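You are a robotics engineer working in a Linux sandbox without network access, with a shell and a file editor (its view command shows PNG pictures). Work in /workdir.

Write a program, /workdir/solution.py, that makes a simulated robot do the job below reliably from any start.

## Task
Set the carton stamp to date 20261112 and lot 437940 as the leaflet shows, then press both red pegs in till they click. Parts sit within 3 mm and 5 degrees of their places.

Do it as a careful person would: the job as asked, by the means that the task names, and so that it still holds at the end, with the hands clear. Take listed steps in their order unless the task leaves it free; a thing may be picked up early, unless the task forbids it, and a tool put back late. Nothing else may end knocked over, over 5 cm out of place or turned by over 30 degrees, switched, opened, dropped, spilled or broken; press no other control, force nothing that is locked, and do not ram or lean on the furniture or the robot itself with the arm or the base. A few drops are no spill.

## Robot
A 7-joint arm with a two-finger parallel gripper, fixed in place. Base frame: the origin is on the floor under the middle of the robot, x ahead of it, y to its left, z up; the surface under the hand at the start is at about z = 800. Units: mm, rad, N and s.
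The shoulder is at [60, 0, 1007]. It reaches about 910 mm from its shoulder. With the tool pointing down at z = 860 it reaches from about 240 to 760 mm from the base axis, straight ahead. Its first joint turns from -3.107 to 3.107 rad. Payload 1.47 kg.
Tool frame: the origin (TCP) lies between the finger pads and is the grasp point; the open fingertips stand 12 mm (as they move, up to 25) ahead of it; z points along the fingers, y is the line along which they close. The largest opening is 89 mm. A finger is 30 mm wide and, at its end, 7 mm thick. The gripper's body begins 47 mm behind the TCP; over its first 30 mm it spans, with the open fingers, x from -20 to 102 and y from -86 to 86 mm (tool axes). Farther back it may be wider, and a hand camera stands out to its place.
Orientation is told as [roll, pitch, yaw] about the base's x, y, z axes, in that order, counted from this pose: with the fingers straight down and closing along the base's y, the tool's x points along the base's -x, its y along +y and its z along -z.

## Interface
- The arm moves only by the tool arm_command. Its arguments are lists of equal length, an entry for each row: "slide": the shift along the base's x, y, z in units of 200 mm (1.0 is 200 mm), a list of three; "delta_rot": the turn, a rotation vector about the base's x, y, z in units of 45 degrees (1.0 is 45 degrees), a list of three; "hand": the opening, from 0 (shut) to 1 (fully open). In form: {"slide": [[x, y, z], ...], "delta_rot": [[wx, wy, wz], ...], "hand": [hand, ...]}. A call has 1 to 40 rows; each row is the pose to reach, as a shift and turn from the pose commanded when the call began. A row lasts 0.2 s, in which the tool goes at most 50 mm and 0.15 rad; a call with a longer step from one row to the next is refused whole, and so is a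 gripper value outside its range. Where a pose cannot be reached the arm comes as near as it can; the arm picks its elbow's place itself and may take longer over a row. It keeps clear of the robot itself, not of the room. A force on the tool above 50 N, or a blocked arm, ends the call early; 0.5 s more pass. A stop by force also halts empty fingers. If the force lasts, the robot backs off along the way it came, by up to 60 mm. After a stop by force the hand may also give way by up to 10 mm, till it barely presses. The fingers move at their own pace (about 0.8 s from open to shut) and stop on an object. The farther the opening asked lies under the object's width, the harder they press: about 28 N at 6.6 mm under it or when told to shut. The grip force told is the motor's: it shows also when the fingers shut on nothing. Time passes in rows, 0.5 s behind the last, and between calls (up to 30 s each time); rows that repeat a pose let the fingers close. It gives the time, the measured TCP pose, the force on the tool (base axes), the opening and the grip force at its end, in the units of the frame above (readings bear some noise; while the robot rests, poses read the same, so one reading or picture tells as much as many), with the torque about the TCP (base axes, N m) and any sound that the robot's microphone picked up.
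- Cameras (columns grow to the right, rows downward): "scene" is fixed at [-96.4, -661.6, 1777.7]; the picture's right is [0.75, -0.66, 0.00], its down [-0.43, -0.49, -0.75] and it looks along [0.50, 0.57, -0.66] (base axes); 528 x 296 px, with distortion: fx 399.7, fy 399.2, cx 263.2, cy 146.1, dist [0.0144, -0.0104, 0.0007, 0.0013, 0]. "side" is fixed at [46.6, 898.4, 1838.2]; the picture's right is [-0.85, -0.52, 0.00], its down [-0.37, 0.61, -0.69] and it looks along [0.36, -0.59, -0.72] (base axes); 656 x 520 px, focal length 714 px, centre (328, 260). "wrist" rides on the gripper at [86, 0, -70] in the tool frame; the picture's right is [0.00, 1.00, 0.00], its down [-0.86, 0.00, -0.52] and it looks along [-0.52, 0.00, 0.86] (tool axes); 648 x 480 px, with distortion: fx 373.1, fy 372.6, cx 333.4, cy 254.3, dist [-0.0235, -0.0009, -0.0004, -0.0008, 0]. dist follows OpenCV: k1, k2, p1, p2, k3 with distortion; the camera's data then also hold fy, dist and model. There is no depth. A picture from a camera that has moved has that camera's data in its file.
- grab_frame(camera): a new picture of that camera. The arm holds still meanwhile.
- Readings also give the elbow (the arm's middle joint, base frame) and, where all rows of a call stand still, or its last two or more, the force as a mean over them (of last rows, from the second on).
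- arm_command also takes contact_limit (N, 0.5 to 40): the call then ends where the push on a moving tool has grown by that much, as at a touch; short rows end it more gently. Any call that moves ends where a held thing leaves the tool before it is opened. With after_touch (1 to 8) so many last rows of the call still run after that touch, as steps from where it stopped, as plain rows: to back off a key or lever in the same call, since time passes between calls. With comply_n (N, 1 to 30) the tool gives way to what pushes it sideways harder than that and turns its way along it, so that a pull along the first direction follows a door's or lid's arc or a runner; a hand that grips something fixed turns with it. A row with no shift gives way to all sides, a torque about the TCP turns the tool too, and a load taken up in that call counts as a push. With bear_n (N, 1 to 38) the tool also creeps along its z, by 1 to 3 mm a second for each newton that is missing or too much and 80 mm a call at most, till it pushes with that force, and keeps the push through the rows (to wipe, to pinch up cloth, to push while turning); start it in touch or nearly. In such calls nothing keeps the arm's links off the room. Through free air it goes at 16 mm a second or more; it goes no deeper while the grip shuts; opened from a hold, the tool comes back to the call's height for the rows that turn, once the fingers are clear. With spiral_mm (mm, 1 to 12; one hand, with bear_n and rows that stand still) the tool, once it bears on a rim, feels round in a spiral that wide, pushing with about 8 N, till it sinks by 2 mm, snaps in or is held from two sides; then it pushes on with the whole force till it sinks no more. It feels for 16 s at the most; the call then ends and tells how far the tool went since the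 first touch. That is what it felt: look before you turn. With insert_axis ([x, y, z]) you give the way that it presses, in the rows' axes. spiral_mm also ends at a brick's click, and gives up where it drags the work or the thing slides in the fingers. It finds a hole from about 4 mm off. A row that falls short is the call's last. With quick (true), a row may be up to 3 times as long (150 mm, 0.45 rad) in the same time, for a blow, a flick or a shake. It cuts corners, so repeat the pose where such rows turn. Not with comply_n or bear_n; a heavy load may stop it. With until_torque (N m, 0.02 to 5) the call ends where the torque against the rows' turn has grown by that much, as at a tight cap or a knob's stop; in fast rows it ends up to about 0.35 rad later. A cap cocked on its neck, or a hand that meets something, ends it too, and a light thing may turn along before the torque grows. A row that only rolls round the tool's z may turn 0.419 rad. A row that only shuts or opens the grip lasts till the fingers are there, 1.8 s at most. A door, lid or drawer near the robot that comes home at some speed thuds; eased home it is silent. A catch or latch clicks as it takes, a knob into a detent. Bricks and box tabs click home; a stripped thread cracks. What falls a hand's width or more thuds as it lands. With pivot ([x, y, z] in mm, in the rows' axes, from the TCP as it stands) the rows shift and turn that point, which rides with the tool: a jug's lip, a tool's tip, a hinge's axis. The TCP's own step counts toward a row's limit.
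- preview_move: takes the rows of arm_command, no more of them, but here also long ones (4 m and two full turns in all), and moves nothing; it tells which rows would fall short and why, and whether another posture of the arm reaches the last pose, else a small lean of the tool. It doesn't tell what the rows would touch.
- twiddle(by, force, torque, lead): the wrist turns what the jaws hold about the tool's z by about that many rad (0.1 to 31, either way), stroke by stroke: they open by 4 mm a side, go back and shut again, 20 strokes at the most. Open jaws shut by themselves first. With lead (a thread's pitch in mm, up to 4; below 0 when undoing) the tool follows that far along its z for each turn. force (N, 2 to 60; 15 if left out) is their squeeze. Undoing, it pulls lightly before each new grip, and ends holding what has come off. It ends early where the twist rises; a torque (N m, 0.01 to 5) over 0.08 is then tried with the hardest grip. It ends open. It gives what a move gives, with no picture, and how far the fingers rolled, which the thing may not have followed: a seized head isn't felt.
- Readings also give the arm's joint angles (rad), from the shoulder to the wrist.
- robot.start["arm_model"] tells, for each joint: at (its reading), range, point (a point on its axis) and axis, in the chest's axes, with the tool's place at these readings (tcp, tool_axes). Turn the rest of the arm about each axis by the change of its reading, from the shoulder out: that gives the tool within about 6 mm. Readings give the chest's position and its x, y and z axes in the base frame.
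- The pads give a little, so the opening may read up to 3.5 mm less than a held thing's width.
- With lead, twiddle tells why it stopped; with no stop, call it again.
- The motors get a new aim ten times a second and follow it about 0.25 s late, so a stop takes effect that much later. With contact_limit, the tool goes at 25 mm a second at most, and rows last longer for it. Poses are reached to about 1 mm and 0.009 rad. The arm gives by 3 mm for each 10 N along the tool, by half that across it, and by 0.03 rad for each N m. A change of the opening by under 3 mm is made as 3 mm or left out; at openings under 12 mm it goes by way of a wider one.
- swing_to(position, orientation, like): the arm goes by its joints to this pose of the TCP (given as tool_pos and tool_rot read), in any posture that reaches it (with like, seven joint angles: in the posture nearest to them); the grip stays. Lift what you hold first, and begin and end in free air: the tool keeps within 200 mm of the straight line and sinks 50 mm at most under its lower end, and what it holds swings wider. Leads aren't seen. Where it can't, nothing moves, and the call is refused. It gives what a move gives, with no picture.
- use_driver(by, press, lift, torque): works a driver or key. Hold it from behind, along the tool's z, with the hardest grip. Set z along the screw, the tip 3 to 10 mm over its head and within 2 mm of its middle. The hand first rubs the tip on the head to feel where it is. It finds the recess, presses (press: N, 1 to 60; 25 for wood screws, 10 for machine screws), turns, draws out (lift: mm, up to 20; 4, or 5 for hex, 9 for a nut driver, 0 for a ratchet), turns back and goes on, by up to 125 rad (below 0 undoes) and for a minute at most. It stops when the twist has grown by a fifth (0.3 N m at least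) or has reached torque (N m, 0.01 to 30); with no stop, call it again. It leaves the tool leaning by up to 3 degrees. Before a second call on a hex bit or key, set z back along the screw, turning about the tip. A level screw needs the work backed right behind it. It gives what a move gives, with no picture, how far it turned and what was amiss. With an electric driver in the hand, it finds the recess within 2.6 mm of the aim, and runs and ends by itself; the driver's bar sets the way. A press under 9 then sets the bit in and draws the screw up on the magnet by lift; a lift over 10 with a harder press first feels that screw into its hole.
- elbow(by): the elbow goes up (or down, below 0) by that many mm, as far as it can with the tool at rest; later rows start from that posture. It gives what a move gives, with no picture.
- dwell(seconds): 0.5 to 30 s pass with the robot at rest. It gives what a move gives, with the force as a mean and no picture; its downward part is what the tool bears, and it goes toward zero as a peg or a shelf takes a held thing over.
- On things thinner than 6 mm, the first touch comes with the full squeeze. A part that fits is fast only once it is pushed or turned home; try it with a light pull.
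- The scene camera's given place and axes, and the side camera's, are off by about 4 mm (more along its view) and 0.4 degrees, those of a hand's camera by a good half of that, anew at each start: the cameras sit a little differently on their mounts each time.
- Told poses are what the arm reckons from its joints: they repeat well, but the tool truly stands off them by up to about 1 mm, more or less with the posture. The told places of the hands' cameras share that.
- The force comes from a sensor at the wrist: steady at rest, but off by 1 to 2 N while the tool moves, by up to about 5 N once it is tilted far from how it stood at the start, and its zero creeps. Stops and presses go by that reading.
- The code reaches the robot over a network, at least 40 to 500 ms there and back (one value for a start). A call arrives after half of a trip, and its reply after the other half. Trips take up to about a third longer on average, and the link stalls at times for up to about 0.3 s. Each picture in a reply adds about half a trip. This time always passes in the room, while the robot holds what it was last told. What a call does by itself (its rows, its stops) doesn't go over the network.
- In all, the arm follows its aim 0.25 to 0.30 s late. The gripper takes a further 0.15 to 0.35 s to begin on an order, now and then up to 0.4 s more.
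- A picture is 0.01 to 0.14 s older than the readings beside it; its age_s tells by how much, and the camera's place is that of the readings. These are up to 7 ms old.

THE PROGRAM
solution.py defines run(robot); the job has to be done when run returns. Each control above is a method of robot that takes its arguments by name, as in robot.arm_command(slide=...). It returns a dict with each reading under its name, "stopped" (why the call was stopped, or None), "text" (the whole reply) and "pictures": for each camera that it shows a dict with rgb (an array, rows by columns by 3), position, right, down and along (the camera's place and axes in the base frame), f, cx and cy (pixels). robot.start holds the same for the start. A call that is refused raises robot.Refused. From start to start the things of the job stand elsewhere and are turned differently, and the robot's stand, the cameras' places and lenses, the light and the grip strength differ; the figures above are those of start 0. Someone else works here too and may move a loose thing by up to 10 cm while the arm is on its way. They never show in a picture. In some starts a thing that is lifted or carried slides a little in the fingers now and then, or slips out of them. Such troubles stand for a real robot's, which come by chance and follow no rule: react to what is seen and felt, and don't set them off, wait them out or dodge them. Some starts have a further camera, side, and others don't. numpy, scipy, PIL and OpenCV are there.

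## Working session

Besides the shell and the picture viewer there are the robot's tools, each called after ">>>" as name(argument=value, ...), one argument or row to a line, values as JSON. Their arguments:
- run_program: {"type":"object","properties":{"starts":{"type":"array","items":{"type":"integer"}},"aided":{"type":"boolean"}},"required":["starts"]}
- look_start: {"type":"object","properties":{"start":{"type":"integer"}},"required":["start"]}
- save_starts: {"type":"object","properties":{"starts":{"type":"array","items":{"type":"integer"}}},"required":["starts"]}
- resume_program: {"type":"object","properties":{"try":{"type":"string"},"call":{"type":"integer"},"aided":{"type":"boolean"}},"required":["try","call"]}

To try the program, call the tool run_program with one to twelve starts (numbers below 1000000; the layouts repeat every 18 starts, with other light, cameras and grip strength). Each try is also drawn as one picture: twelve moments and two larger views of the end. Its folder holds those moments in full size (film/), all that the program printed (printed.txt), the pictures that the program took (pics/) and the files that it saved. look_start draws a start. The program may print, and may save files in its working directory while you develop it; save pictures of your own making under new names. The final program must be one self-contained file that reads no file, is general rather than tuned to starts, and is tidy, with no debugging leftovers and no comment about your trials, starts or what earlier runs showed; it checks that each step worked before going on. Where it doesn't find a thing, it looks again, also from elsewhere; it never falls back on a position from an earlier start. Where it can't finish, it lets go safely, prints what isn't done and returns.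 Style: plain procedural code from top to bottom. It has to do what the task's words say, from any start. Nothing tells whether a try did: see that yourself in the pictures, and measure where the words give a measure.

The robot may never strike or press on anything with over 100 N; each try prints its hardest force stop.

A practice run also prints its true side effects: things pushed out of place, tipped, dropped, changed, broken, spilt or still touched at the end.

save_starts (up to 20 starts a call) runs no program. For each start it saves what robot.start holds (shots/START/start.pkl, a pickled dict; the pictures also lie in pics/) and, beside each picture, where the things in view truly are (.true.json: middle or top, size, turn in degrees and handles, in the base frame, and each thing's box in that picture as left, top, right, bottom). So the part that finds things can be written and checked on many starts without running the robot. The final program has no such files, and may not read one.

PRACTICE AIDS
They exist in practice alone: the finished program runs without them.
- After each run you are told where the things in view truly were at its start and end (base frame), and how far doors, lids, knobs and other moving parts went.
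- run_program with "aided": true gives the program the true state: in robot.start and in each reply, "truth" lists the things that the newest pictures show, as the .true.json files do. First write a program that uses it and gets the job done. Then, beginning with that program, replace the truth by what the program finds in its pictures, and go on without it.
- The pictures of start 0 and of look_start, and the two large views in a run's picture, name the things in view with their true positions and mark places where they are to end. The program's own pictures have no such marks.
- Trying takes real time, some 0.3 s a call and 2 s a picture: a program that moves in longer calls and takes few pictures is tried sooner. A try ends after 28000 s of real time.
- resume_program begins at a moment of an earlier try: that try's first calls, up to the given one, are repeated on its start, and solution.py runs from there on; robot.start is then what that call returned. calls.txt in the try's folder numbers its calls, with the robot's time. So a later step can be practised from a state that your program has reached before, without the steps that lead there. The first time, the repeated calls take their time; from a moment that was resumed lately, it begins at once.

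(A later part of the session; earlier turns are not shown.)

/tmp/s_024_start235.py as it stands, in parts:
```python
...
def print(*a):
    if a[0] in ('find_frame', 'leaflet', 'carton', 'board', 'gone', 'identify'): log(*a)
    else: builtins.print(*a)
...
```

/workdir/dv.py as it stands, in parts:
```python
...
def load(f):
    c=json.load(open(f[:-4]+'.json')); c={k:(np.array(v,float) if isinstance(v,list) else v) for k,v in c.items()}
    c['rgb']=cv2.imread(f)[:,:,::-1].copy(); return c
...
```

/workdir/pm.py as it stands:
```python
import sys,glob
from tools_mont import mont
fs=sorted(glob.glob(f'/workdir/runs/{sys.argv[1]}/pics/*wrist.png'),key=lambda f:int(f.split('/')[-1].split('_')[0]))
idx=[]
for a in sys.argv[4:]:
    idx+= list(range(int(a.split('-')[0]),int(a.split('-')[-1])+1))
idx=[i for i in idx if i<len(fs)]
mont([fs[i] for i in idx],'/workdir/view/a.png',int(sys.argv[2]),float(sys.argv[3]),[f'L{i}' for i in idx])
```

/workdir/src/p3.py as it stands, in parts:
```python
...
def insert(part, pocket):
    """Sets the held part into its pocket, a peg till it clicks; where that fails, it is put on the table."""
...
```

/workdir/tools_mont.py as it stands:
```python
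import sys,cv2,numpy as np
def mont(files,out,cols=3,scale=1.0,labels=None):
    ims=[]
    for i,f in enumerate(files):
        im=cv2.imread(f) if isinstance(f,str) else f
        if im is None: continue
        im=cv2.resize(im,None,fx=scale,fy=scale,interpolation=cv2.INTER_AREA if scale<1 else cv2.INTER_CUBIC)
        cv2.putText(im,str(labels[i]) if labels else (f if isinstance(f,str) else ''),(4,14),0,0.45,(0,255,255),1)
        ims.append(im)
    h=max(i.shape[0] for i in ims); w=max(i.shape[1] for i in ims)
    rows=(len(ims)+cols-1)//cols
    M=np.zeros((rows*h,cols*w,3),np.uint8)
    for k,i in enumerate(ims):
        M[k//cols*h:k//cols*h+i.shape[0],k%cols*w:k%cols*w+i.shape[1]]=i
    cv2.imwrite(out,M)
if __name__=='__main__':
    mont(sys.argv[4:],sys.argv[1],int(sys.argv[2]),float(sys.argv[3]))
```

View /workdir/runs/029_start273/film.png

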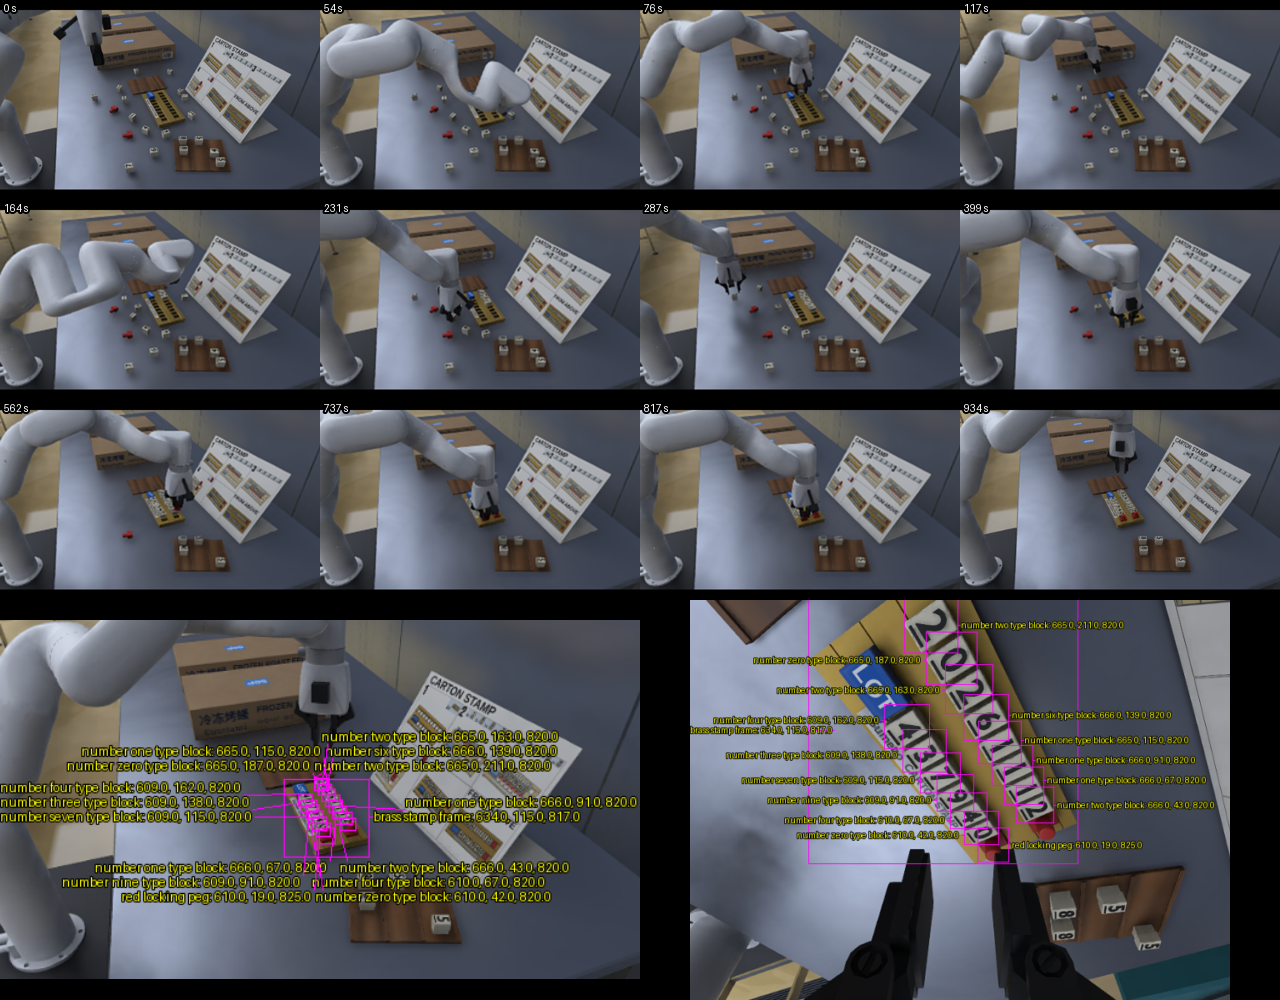

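```bash
cd /workdir && sed -n 1400,1760p solution.py
```

```text
    """Fits how the part sits in the fingers where it has slid or turned; False if no fit is good."""
    part, fits = world.held, []
    before = part.pose
    share = refine(part, [view], (1, 0.5, 0, 0, 0, twist()), (5, 3, 2, 1.5), world.tool)
    moved = length(part.pose[:3, 3] - before[:3, 3])
    if moved < 0.9 and share > 0.7 * world.grip_share:
        world.grip = np.linalg.inv(world.tool) @ part.pose
        return True
    part.pose = before
    pivot = pose(middle(part)) @ pose(-world.tool[:3, 3]) @ world.tool
    relative = np.linalg.inv(pivot) @ part.pose
    for across, along, angle in product((0, -4, 4), (0, 4, -4), (0, -0.2, 0.2, -0.45, 0.45)):
        part.pose = pivot @ pose((across, 0, along), (0, angle, 0)) @ relative
        fit = refine(part, [view], (1.5, 0.7, 1, 0.015, 0.06, 0.015 + twist()), (8, 5, 3, 2, 1.5), world.tool)
        fits.append((fit, part.pose))
    best, part.pose = max(fits, key=itemgetter(0))
    if best > 0.4 and (moved > 0.9 or best > share + 0.25):
        world.grip, world.grip_share = np.linalg.inv(world.tool) @ part.pose, best
    part.pose = world.tool @ world.grip
    return best > 0.4


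def let_go():
    world.held = None
    set_opening(world.reply['grip_width'] + RELEASE)
    follow([raised(world.tool, 15), withdrawn(world.tool, world.tool[2, 3] + HOVER)], 15)


def present_grasp():
    return [Record(pose=np.linalg.inv(world.grip), width=world.reply['grip_width'], cost=0)]


def set_down(part, target=None):
    """Puts the held part on the bare table, upright if it can."""
    for _ in range(4):
        if target is None:
            plan = choose(part, present_grasp(), *resting_places(part))
            if not plan:
                break
            target = plan.target
        arrived = travel(raised(target @ np.linalg.inv(world.grip), HOVER))
        if not still_holding():
            return
        view = look()
        measured = measure_grip(view)
        notice([view])
        tool = target @ np.linalg.inv(world.grip)
        heights = height_map(part, -1.5)
        free = clearance(target, surface_points(part.boxes[1], 5), heights) > -4
        if arrived and free and clearance(tool, hand_points(world.reply['grip_width'], RELEASE), heights) > -1.5:
            follow([raised(tool, HOVER - 5), raised(tool, 25)], 15)
            follow([raised(tool, -2 if measured else -12)], 4, contact_limit=4)
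            if not still_holding():
                return
            let_go()
            part.pose = raised(part.pose, target[2, 3] - part.pose[2, 3])
            steady = abs(target[2, :3]).max() > 0.999
            readable = part.kind == 'peg' or bool(part.digit) or lean(target) > 0.5
            part.sure = part.examined = measured and steady and readable
            return
        target = None
    raise Stuck('no free place was found to put a part down')


def sits_in(part, views):
    """Whether the views show the part square and fully down in its pocket."""
    expected = part.pose
    share = refine(part, views, (1, 1, 1.5, 0.03, 0.03, 0.05), (6, 4, 3, 2, 1.5))
    offset = place(np.linalg.inv(pocket_pose(part.pocket)), [middle(part)])[0] - (0, 0, 15)
    turned = length(turn_between(expected, part.pose))
    part.pose = expected
    return share > 0.4 and length(offset[:2]) < 2.2 and abs(offset[2]) < 2.5 and turned < 0.08


def check_again(part):
    views = views_of(middle(part), 210, 3)
    observe(views)
    return sits_in(part, views)


def press_home(tool, rest):
    """Pushes the held peg down harder and harder, giving way sideways, till it clicks."""
    for _ in range(26):
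        push = world.reply['force'] - rest
        slipped = world.tool[2, 3] < tool[2, 3] - 6 or world.reply['grip_width'] < 8
        if world.clicked or slipped or push[2] > HARDEST_PUSH:
            break
        shift_aim(np.r_[0.2 * push[:2], -np.clip((HARDEST_PUSH - push[2]) / 6, 1.8, 3)])
        if world.reply['stopped']:
            break


def bear_down(angle, rows, **options):
    """Bears on the held part while turning it about its foot."""
    turns = np.outer(np.arange(1, rows + 1) / rows, (0, 0, angle / (np.pi / 4)))
    if angle:
        options['pivot'] = (world.held.pose - world.tool)[:3, 3].tolist()
    note(world.robot.arm_command(slide=[[0, 0, 0]] * rows, delta_rot=turns.tolist(), hand=[0] * rows,
                                 bear_n=12, insert_axis=[0, 0, -1], **options))


def lower_into(tool, kind, search):
    """Lowers the held part to where the tool seats it, feeling for the pocket; True if it went in."""
    def gap():
        return world.tool[2, 3] - tool[2, 3]

    above = raised(tool, RIM - SEAT + 5)
    follow([raised(tool, gap()), above], 15)
    settle(above)
    rest, world.clicked = np.array(world.reply['force']), False
    follow([raised(tool, -1.5)], 2.5, contact_limit=6)
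    if gap() > 2:
        bear_down(0, 6)
    for angle in (0.03, -0.06, 0.075, -0.09, 0.045):
        if gap() > ON_RIM[kind]:
            bear_down(angle, 4)
    if gap() > ON_RIM[kind]:
        bear_down(0, 2, spiral_mm=search)
    entered = gap() < ON_RIM[kind]
    if entered and kind == 'peg':
        press_home(tool, rest)
    ease_off(rest)
    return world.clicked if kind == 'peg' else entered


def insert(part, pocket):
    """Sets the held part into its pocket, a peg till it clicks; where that fails, it is put on the table."""
    for attempt in range(5):
        targets = pocket_targets(part, pocket)
        plan = choose(part, present_grasp(), raised(targets, 3), [0] * len(targets))
        if not plan:
            break
        seat = np.linalg.inv(world.frame.pose) @ raised(plan.target, -3)
        arrived = travel(raised(world.frame.pose @ seat @ np.linalg.inv(world.grip), HOVER - SEAT))
        if not still_holding():
            return False
        view = look()
        if not measure_grip(view):
            break
        if not track_frame(view, (2, 2, 1, 0.003, 0.003, 0.02)):
            find_frame_again()
            if not world.held or not still_holding():
                return False
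            continue
        tool = world.frame.pose @ seat @ np.linalg.inv(world.grip)
        put_frame(levelled(world.frame.pose))
        hand = hand_points(plan.grasp.width, RELEASE)
        if not arrived or clearance(raised(tool, 3), hand, height_map(part, -1.5)) < -1.5:
            continue
        entered = lower_into(tool, part.kind, 2 + attempt)
        if not world.clicked and not still_holding():
            return False
        if entered:
            let_go()
            part.pocket, part.seat = pocket, seat
            put_frame(world.frame.pose)
            view = look()
            found = observe([view])
            if part.kind == 'peg' or not found or sits_in(part, [view]) or check_again(part):
                return True
            doubt(part, middle(part))
            return False
        follow([raised(world.tool, 15), raised(tool, HOVER - SEAT)], 10)
    if still_holding():
        set_down(part)
    return False


def levelled(where):
    return pose(where[:3, 3] * (1, 1, 0) + (0, 0, TABLE), (0, 0, np.arctan2(where[1, 0], where[0, 0])))


def pockets_in_reach(shift, pockets, heights):
    """Whether the hand could serve the pockets, clear of tall things, if the frame were shifted."""
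    grasps = pose((0, 0, 22), np.outer(np.radians(np.arange(-30, 31, 10)), (0, 1, 0))) @ DOWN @ pose((0, 0, -25))
    grasps = np.vstack([grasps, pose(turn=(0, 0, np.pi)) @ grasps])
    tools = pose(shift) @ np.array([pocket_pose(pocket) for pocket in pockets])[:, None] @ grasps
    easy = within_reach(tools, -3)[1].reshape(len(pockets), -1)
    body = hand_points(28, RELEASE)
    body = body[body[:, 2] < -20]
    return all(any(clearance(tool, body, heights) > 0.3 for tool in options[reached])
               for options, reached in zip(tools, easy))


def slide_frame(shift):
    """Slides the frame over the table by its LOT block."""
    grasps = usable_grasps(world.frame)
    if grasps:
        reached = within_reach(pose(shift) @ world.frame.pose @ np.array([grasp.pose for grasp in grasps]))[1]
        grasps = [grasp for grasp, easy in zip(grasps, reached) if easy] or grasps
    if grasps and take(world.frame, min(grasps, key=lambda grasp: grasp.cost)):
        start = world.tool
        follow([pose(shift) @ start], 3, contact_limit=30)
        before = world.frame.pose
        put_frame(levelled(pose(world.tool[:3, 3] - start[:3, 3]) @ before))
        let_go()
        observe(views_of(middle(world.frame), 260, 2))
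        world.frame_shift = world.frame_shift + world.frame.pose[:3, 3] - before[:3, 3]


def draw_frame_near(pockets):
    """Where some pockets are out of reach, slides the frame closer, as little as will do."""
    for _ in range(4):
        heights = height_map(world.frame)
        if pockets_in_reach((0, 0, 0), pockets, heights):
            return
        inward = pose(turn=(0, 0, bearing_of(world.frame.pose)))
        shifts = [(inward @ pose(turn=(0, 0, angle)))[:3, 0] * -far for far in range(10, 130, 5)
                  for angle in (0, 0.5, -0.5, 1.2, -1.2)]
        shifts = [shift * (1 + 8 / length(shift)) for shift in shifts if pockets_in_reach(shift, pockets, heights)][:12]
        rim = np.array(along_rectangle(-126, 126, -63, 63, 3, 4))[:, :3]
        heights[heights == heights[tuple(to_cells(middle(world.frame))[::-1])]] = TABLE
        free = [shift for shift in shifts if clearance(pose(shift) @ world.frame.pose, rim, heights) > 0]
        if shifts:
            slide_frame((free or shifts)[0])
    raise Stuck('the frame is out of reach')


def over_frame(part, margin):
    return (abs(place(np.linalg.inv(world.frame.pose), [middle(part)])[0, :2]) < (122 + margin, 59 + margin)).all()


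def clear_away(part):
    """Moves a part to a free place and rights it as far as one grasp can; False if it can't be taken."""
    plan = choose(part, usable_grasps(part), *resting_places(part))
    if plan and pick_up(part, plan.grasp):
        set_down(part, plan.target)
    return bool(plan)


def drag_out(part):
    """Draws a part that can't be gripped toward open ground with the shut fingers; False if there is no way."""
    plan = plan_drag(part)
    if not plan:
        return False
    set_opening(0)
    if travel(raised(plan.tool, HOVER)):
        follow([raised(plan.tool, 30)], 15)
        behind = follow([plan.tool], 3, contact_limit=3)
        options = dict(contact_limit=10) if behind else dict(bear_n=4, insert_axis=[0, 0, -1])
        follow([pose(plan.shift) @ world.tool], 3, **options)
        follow([withdrawn(world.tool, world.tool[2, 3] + HOVER)], 15)
    forget(part)
    look_around(middle(part))
    return True


def unblock(part):
    """Makes room round a part that can't be gripped: clears a neighbour away, looks again, at last drags the part."""
    part.failures += 1
    near = sorted([other for other in loose_parts() if other is not part and (other.digit or '?') not in SPARES
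                   and length(middle(other) - middle(part)) < 120],
                  key=lambda other: length(middle(other) - middle(part)))
    if near and not near[0].sure:
        examine(near[0])
    elif not any(clear_away(other) for other in near if other.sure) and not (part.failures > 2 and drag_out(part)):
        examine(part)


def fill(pocket, kind, digit, open_pockets):
    """Gets the right part into one pocket, by way of the table where it lies badly."""
    world.strictness = 1
    for _ in range(24):
        draw_frame_near(open_pockets)
        unclear = [part for part in loose_parts() if over_frame(part, 15) and not part.sure]
        if unclear:
            examine(unclear[0])
            continue
        fallen = [part for part in loose_parts() if over_frame(part, 0)]
        part = fallen[0] if fallen else find_part(kind, digit)
        part.failures += 0.1
        plan = None
        if (part.kind, part.digit) == (kind, digit) and lean(part.pose) < 0.7:
            targets = pocket_targets(part, pocket)
            grasps = [grasp for grasp in usable_grasps(part) if grasp.inserts]
            plan = choose(part, grasps, targets, [0] * len(targets), 0.15)
        if plan:
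            if pick_up(part, plan.grasp) and insert(part, pocket):
                return part
        elif not clear_away(part):
            unblock(part)
    raise Stuck(f'the {kind} {digit or ""} could not be set in')


def unseated(parts):
    """Those of the parts that fresh pictures of the frame don't show in their pockets."""
    views = views_of(middle(world.frame), 250, 3)
    if not observe(views):
        views = views_of(middle(world.frame), 250, 3)
    wrong = []
    for part in parts:
        digit, turned, _ = face_reading(part, views) if part.digit else (None, False, 0)
        if turned or digit not in (None, part.digit) or not sits_in(part, views):
            wrong.append(part)
    return wrong


def retire():
    """Leaves nothing in the fingers and takes the hand up and away from the work."""
    if world.held:
        part = world.held
        try:
            set_down(part)
        except Stuck:
            follow([raised(world.tool, TABLE - middle(part)[2])], 3, contact_limit=4)
    if world.opening == 0 and world.reply['grip_width'] > 8:
        let_go()
    follow([withdrawn(world.tool, TABLE + 200)])


def begin(robot):
    vars(world).update(robot=robot, held=None, opening=89, clicked=False,
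                       frame=None, frame_shift=np.zeros(3), strictness=1, leaflet=None, furniture=[], parts=[], bare=[],
                       camera_error=np.eye(4), cream=np.array([0, 0.07]),
                       edges={}, hands={}, grasps={}, templates=digit_templates(), random=np.random.default_rng(0))
    note(robot.start)
    read_arm_model(robot.start)
    world.mount = np.linalg.inv(world.tool) @ make_view(robot.start['pictures']['wrist']).pose


def run(robot):
    begin(robot)
    digits = {(DATE_ROW, index): digit for index, digit in enumerate(DATE)}
    digits.update({(LOT_ROW, index + 2): digit for index, digit in enumerate(LOT)})
    locks = [(DATE_ROW, 8), (LOT_ROW, 8)]
    done = {}
    try:
        survey()
        for _ in range(3):
            for pocket, digit in digits.items():
                if pocket not in done:
                    done[pocket] = fill(pocket, 'block', digit, [key for key in [*digits, *locks] if key not in done])
            wrong = unseated(list(done.values()))
            if not wrong:
                break
            for part in wrong:
                del done[part.pocket]
                doubt(part, middle(part))
        else:
            raise Stuck('some blocks do not stay in their pockets')
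        for pocket in locks:
            done[pocket] = fill(pocket, 'peg', None, [key for key in locks if key not in done])
        for _ in range(3):
            if length(world.frame_shift) > 20:
                slide_frame(-0.85 * world.frame_shift)
        for part in unseated(list(done.values())):
            del done[part.pocket]
    except (Stuck, robot.Refused) as problem:
        print('Stopped:', problem)
    retire()
    missing = [f"{'date' if row == DATE_ROW else 'lot'} {index + 1}" for row, index in [*digits, *locks]
               if (row, index) not in done]
    if missing:
        print('Not done, by row and pocket:', ', '.join(missing))
    else:
        print(f'The stamp is set to date {DATE} and lot {LOT}, and both pegs have clicked.')
```

```bash
cd /workdir && cat > /tmp/ends.py <<'E'
import glob,sys,re
sys.path.insert(0,'/workdir')
from tools_mont import mont
fs=[]
for s in range(270,282):
    p=sorted(glob.glob(f'/workdir/runs/029_start{s}/pics/*wrist.png'),key=lambda f:int(f.split('/')[-1].split('_')[0]))
    fs.append(p[-1])
    calls=[l.split() for l in open(f'/workdir/runs/029_start{s}/calls.txt') if l.strip()]
    seq=''.join({'arm_command':'a','swing_to':'s','grab_frame':'g'}.get(c[-1],'o') for c in calls)
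    ev=[]
    for m in re.finditer(r'(a?sa?g){3,}',seq):
        n=m.group().count('g'); idx=seq[:m.start()].count('g')
        ev.append(f't={calls[m.start()][1]} pics{idx}+{n}')
    print(s,len(p),seq.count('g'),ev)
mont(fs,'/workdir/view/ends.png',4,0.6,[str(s) for s in range(270,282)])
E
python3 /tmp/ends.py
```

```text
270 128 127 ['t=1.9 pics0+14', 't=432.4 pics69+8', 't=565.8 pics86+5', 't=629.3 pics95+8', 't=703.9 pics107+8', 't=833.8 pics124+3']
271 106 105 ['t=2.1 pics0+14', 't=130.4 pics21+5', 't=565.5 pics77+8', 't=675.2 pics91+4', 't=794.1 pics102+3']
272 128 127 ['t=2.1 pics0+14', 't=482.1 pics75+8', 't=612.1 pics92+5', 't=645.8 pics98+11', 't=705.8 pics110+8', 't=801.0 pics124+3']
273 116 115 ['t=1.9 pics0+14', 't=469.1 pics72+8', 't=633.0 pics90+5', 't=923.9 pics112+3']
274 98 97 ['t=1.9 pics0+14', 't=440.4 pics69+8', 't=527.1 pics83+5', 't=612.2 pics94+3']
275 106 105 ['t=2.0 pics0+14', 't=142.1 pics23+4', 't=552.5 pics77+8', 't=653.5 pics91+5', 't=744.0 pics102+3']
276 104 103 ['t=2.2 pics0+14', 't=492.1 pics69+8', 't=634.3 pics86+5', 't=761.7 pics100+3']
277 105 104 ['t=1.9 pics0+14', 't=478.8 pics72+8', 't=580.0 pics86+5', 't=619.1 pics93+5', 't=664.0 pics101+3']
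278 133 132 ['t=2.1 pics0+14', 't=123.8 pics23+7', 't=238.3 pics41+4', 't=427.4 pics64+9', 't=649.2 pics98+8', 't=788.6 pics115+5', 't=899.6 pics129+3']
279 114 113 ['t=2.1 pics0+14', 't=294.9 pics49+5', 't=490.5 pics79+8', 't=625.7 pics96+5', 't=732.6 pics110+3']
280 119 118 ['t=1.9 pics0+14', 't=536.0 pics84+8', 't=663.7 pics101+5', 't=769.1 pics115+3']
281 112 111 ['t=2.0 pics0+14', 't=487.9 pics65+5', 't=537.7 pics72+5', 't=591.0 pics80+8', 't=704.0 pics94+5', 't=833.6 pics108+3']
```

View /workdir/view/ends.png

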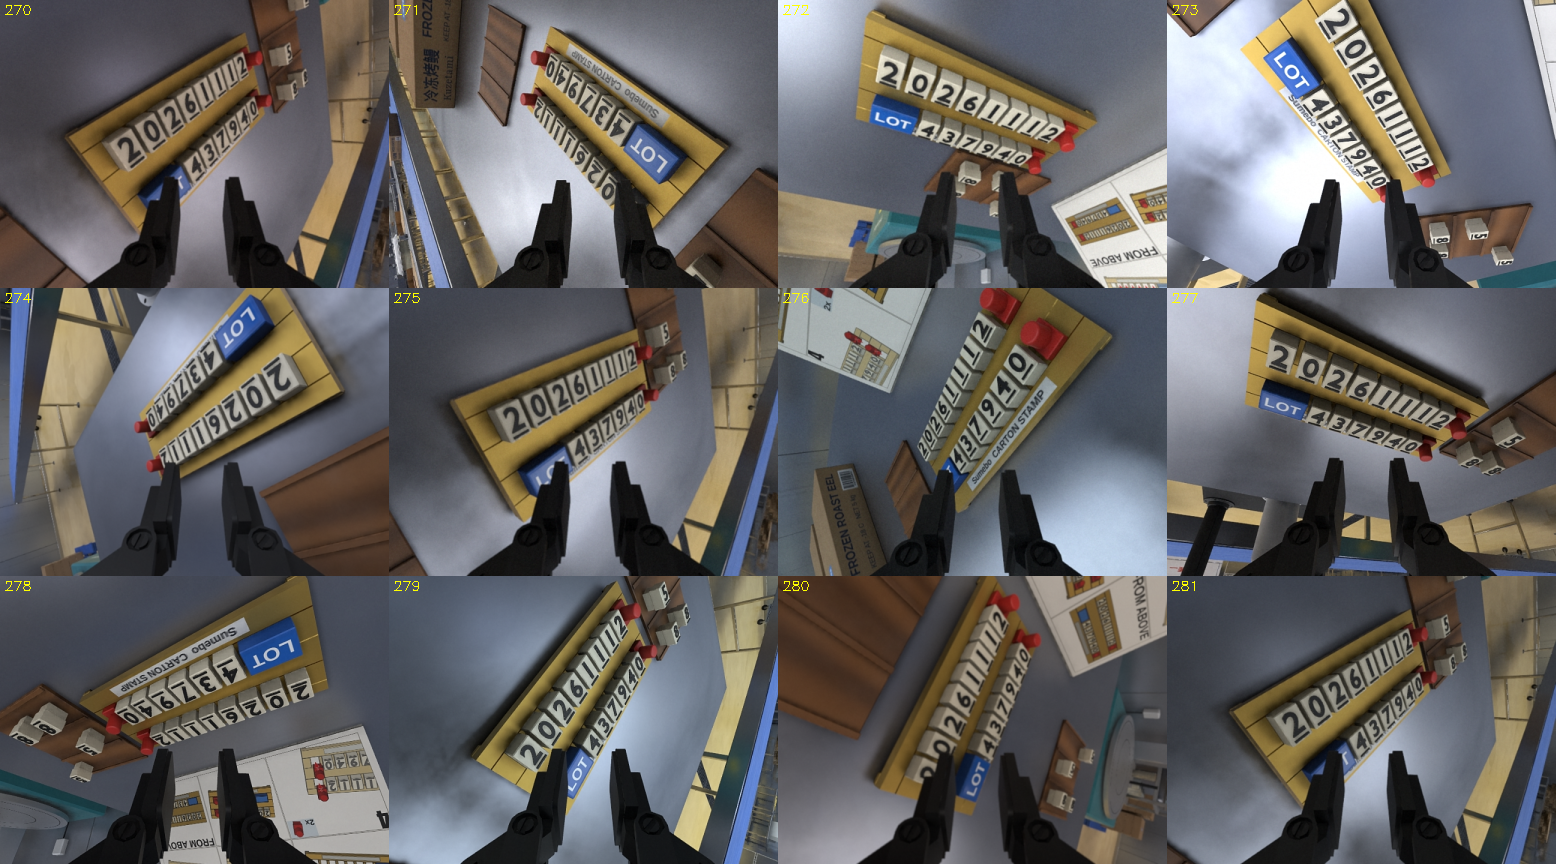

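```bash
cd /workdir && python3 pm.py 029_start270 8 0.3 90-121 && cp view/a.png view/e270.png && python3 pm.py 029_start272 8 0.3 92-123 && cp view/a.png view/e272.png && python3 pm.py 029_start278 8 0.3 19-34 59-74 && cp view/a.png view/e278.png && python3 pm.py 029_start273 8 0.3 78-112 && cp view/a.png view/e273.png && python3 pm.py 029_start277 8 0.3 85-100 && cp view/a.png view/e277.png
```

```text
(no output)
```

View /workdir/view/e270.png

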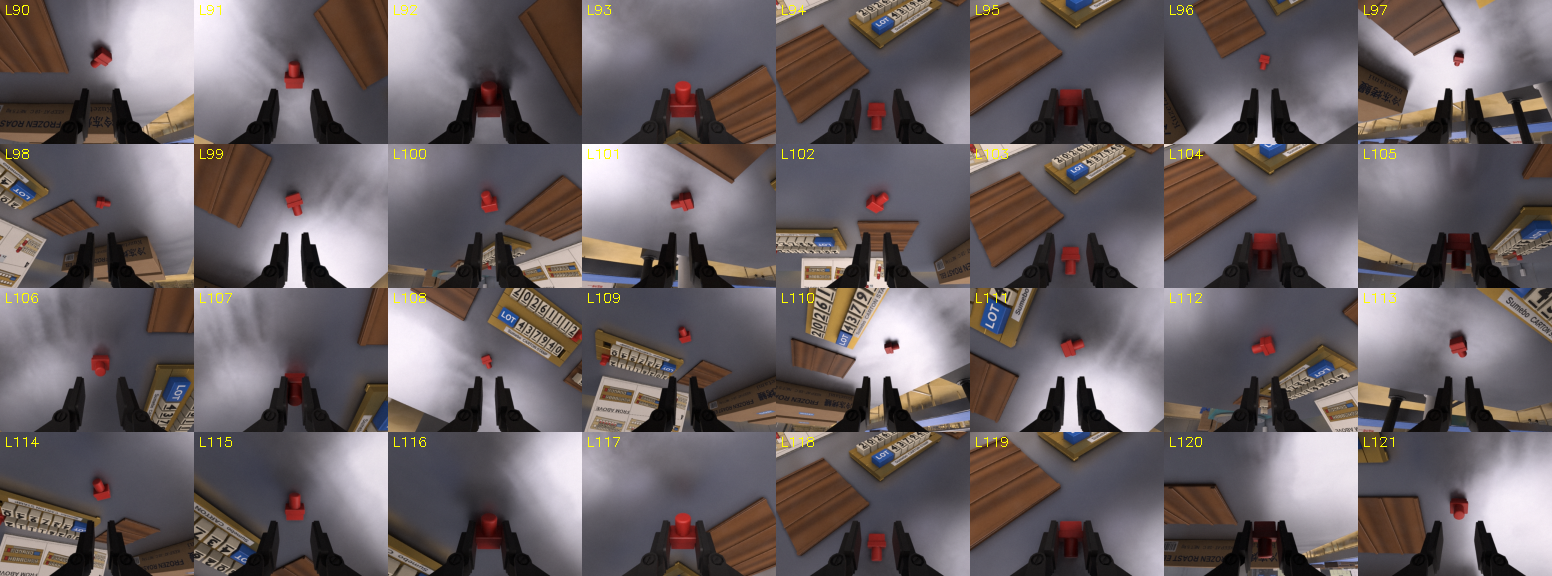

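View /workdir/view/e272.png

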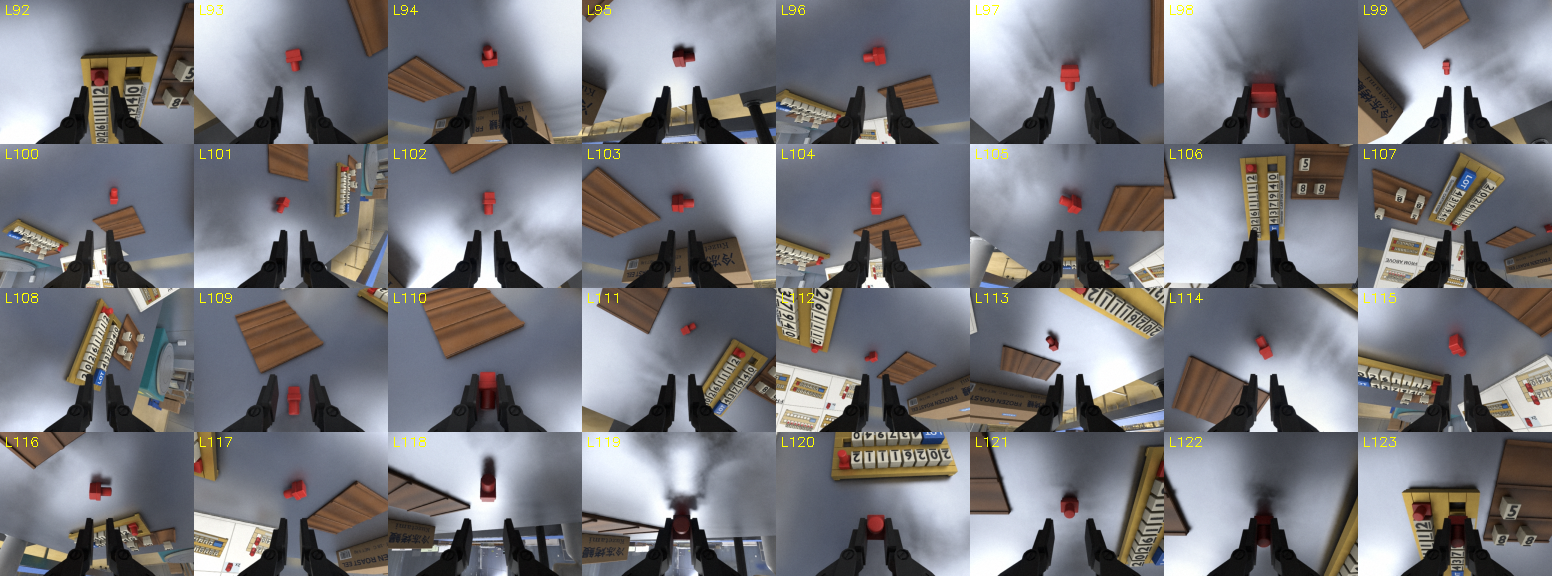

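View /workdir/view/e278.png

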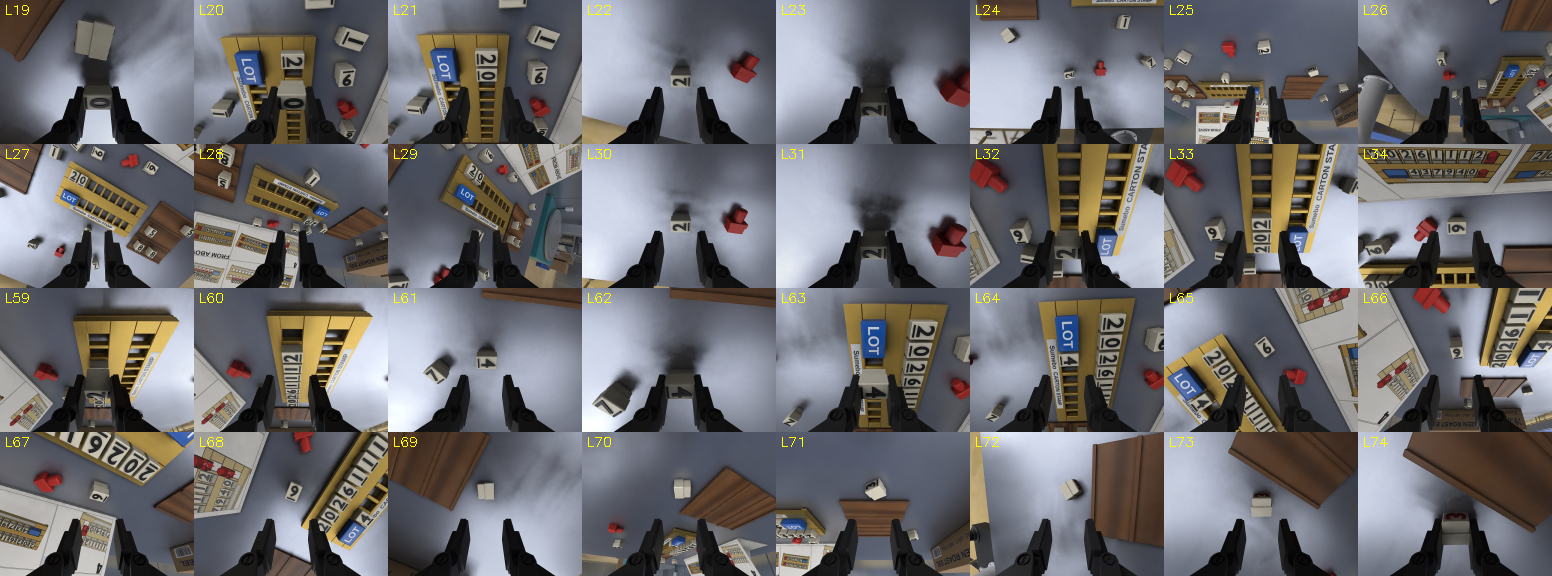

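View /workdir/view/e273.png

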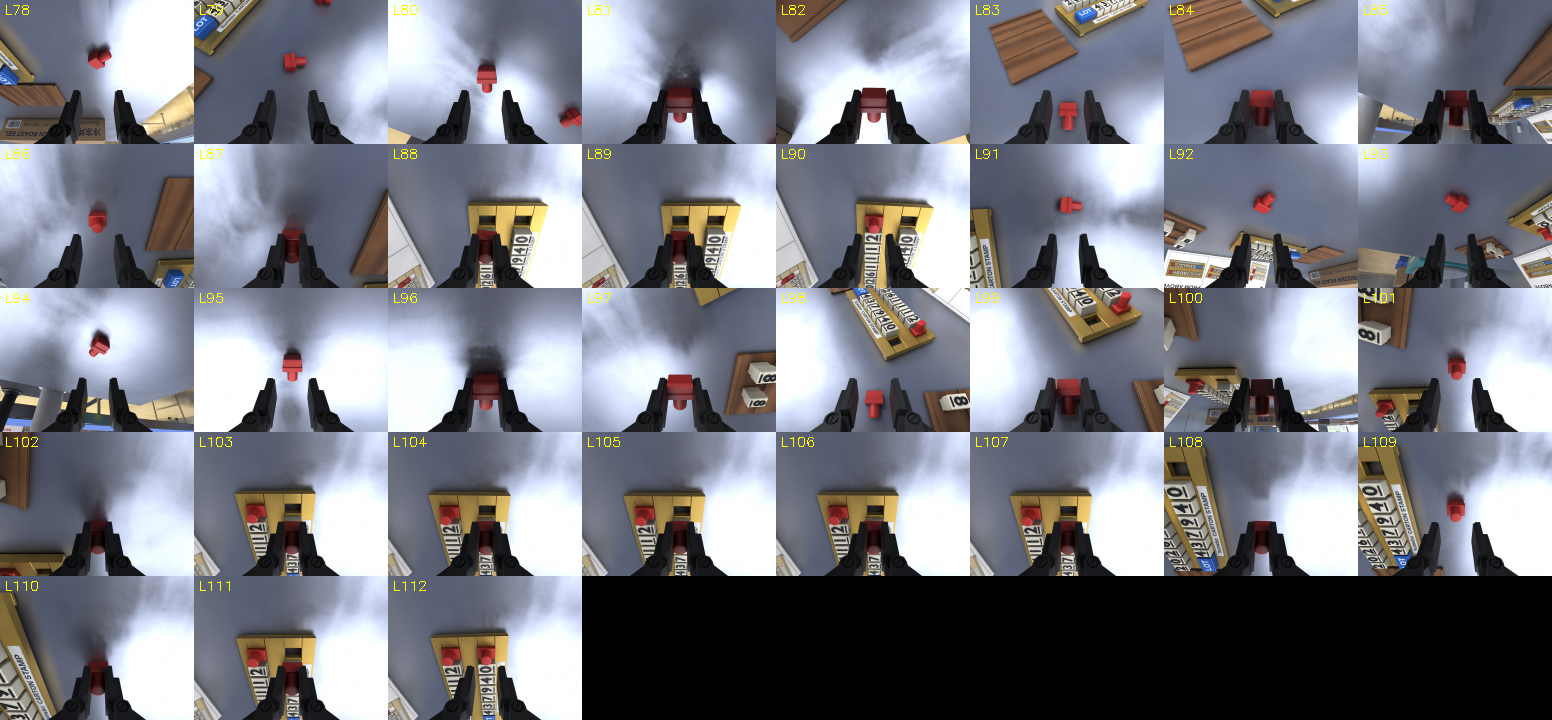

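View /workdir/view/e277.png

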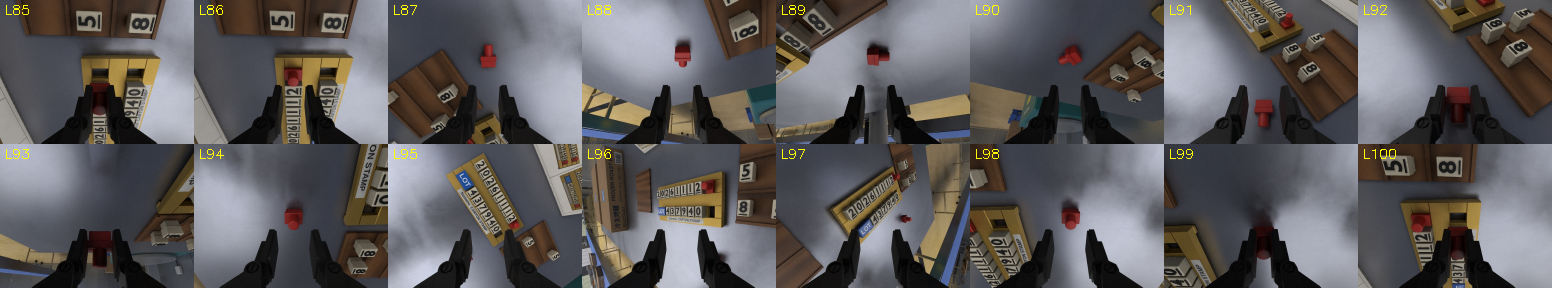

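```bash
cd /workdir && cat > /tmp/c273.py <<'E'
import glob,json,cv2,numpy as np
p=sorted(glob.glob('/workdir/runs/029_start273/pics/*wrist.png'),key=lambda f:int(f.split('/')[-1].split('_')[0]))
ims=[]
for i in (88,89,103,104,105,106,107,111):
    im=cv2.imread(p[i])[170:430,170:470]
    im=(255*(im/255.)**0.65).astype(np.uint8)
    im=cv2.resize(im,None,fx=1.3,fy=1.3,interpolation=cv2.INTER_CUBIC)
    cv2.putText(im,f'L{i}',(5,20),0,0.6,(0,255,255),2)
    ims.append(im)
    j=json.load(open(p[i][:-3]+'json'))
    print(i,p[i].split('/')[-1],np.round(j['position'],1),np.round(j['right'],3),np.round(j['along'],3))
cv2.imwrite('/workdir/view/c273.png',np.vstack([np.hstack(ims[:4]),np.hstack(ims[4:])]))
E
python3 /tmp/c273.py; awk '$2>660' runs/029_start273/calls.txt | awk '{printf "%s:%s%s ", $1,$2,substr($4,1,1)}'
```

```text
88 388_wrist.png [674.  -68.9 969.3] [-1.    -0.031  0.   ] [-0.016  0.516 -0.857]
89 408_wrist.png [671.6 -69.8 969.8] [-1.    -0.024 -0.002] [-0.011  0.516 -0.856]
103 481_wrist.png [617. -71. 969.] [-1.    -0.025  0.002] [-0.015  0.518 -0.855]
104 495_wrist.png [618.5 -71.8 965.9] [-0.999 -0.041 -0.   ] [-0.021  0.515 -0.857]
105 515_wrist.png [616.6 -72.5 965.8] [-1.    -0.026 -0.003] [-0.01   0.515 -0.857]
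106 529_wrist.png [615.9 -71.5 966.7] [-1.    -0.027 -0.   ] [-0.013  0.512 -0.858]
107 544_wrist.png [614.8 -71.4 966.2] [-1.    -0.025  0.004] [-0.016  0.507 -0.862]
111 578_wrist.png [608.8 -71.6 970. ] [-1.     0.002 -0.003] [ 0.004  0.517 -0.856]
```

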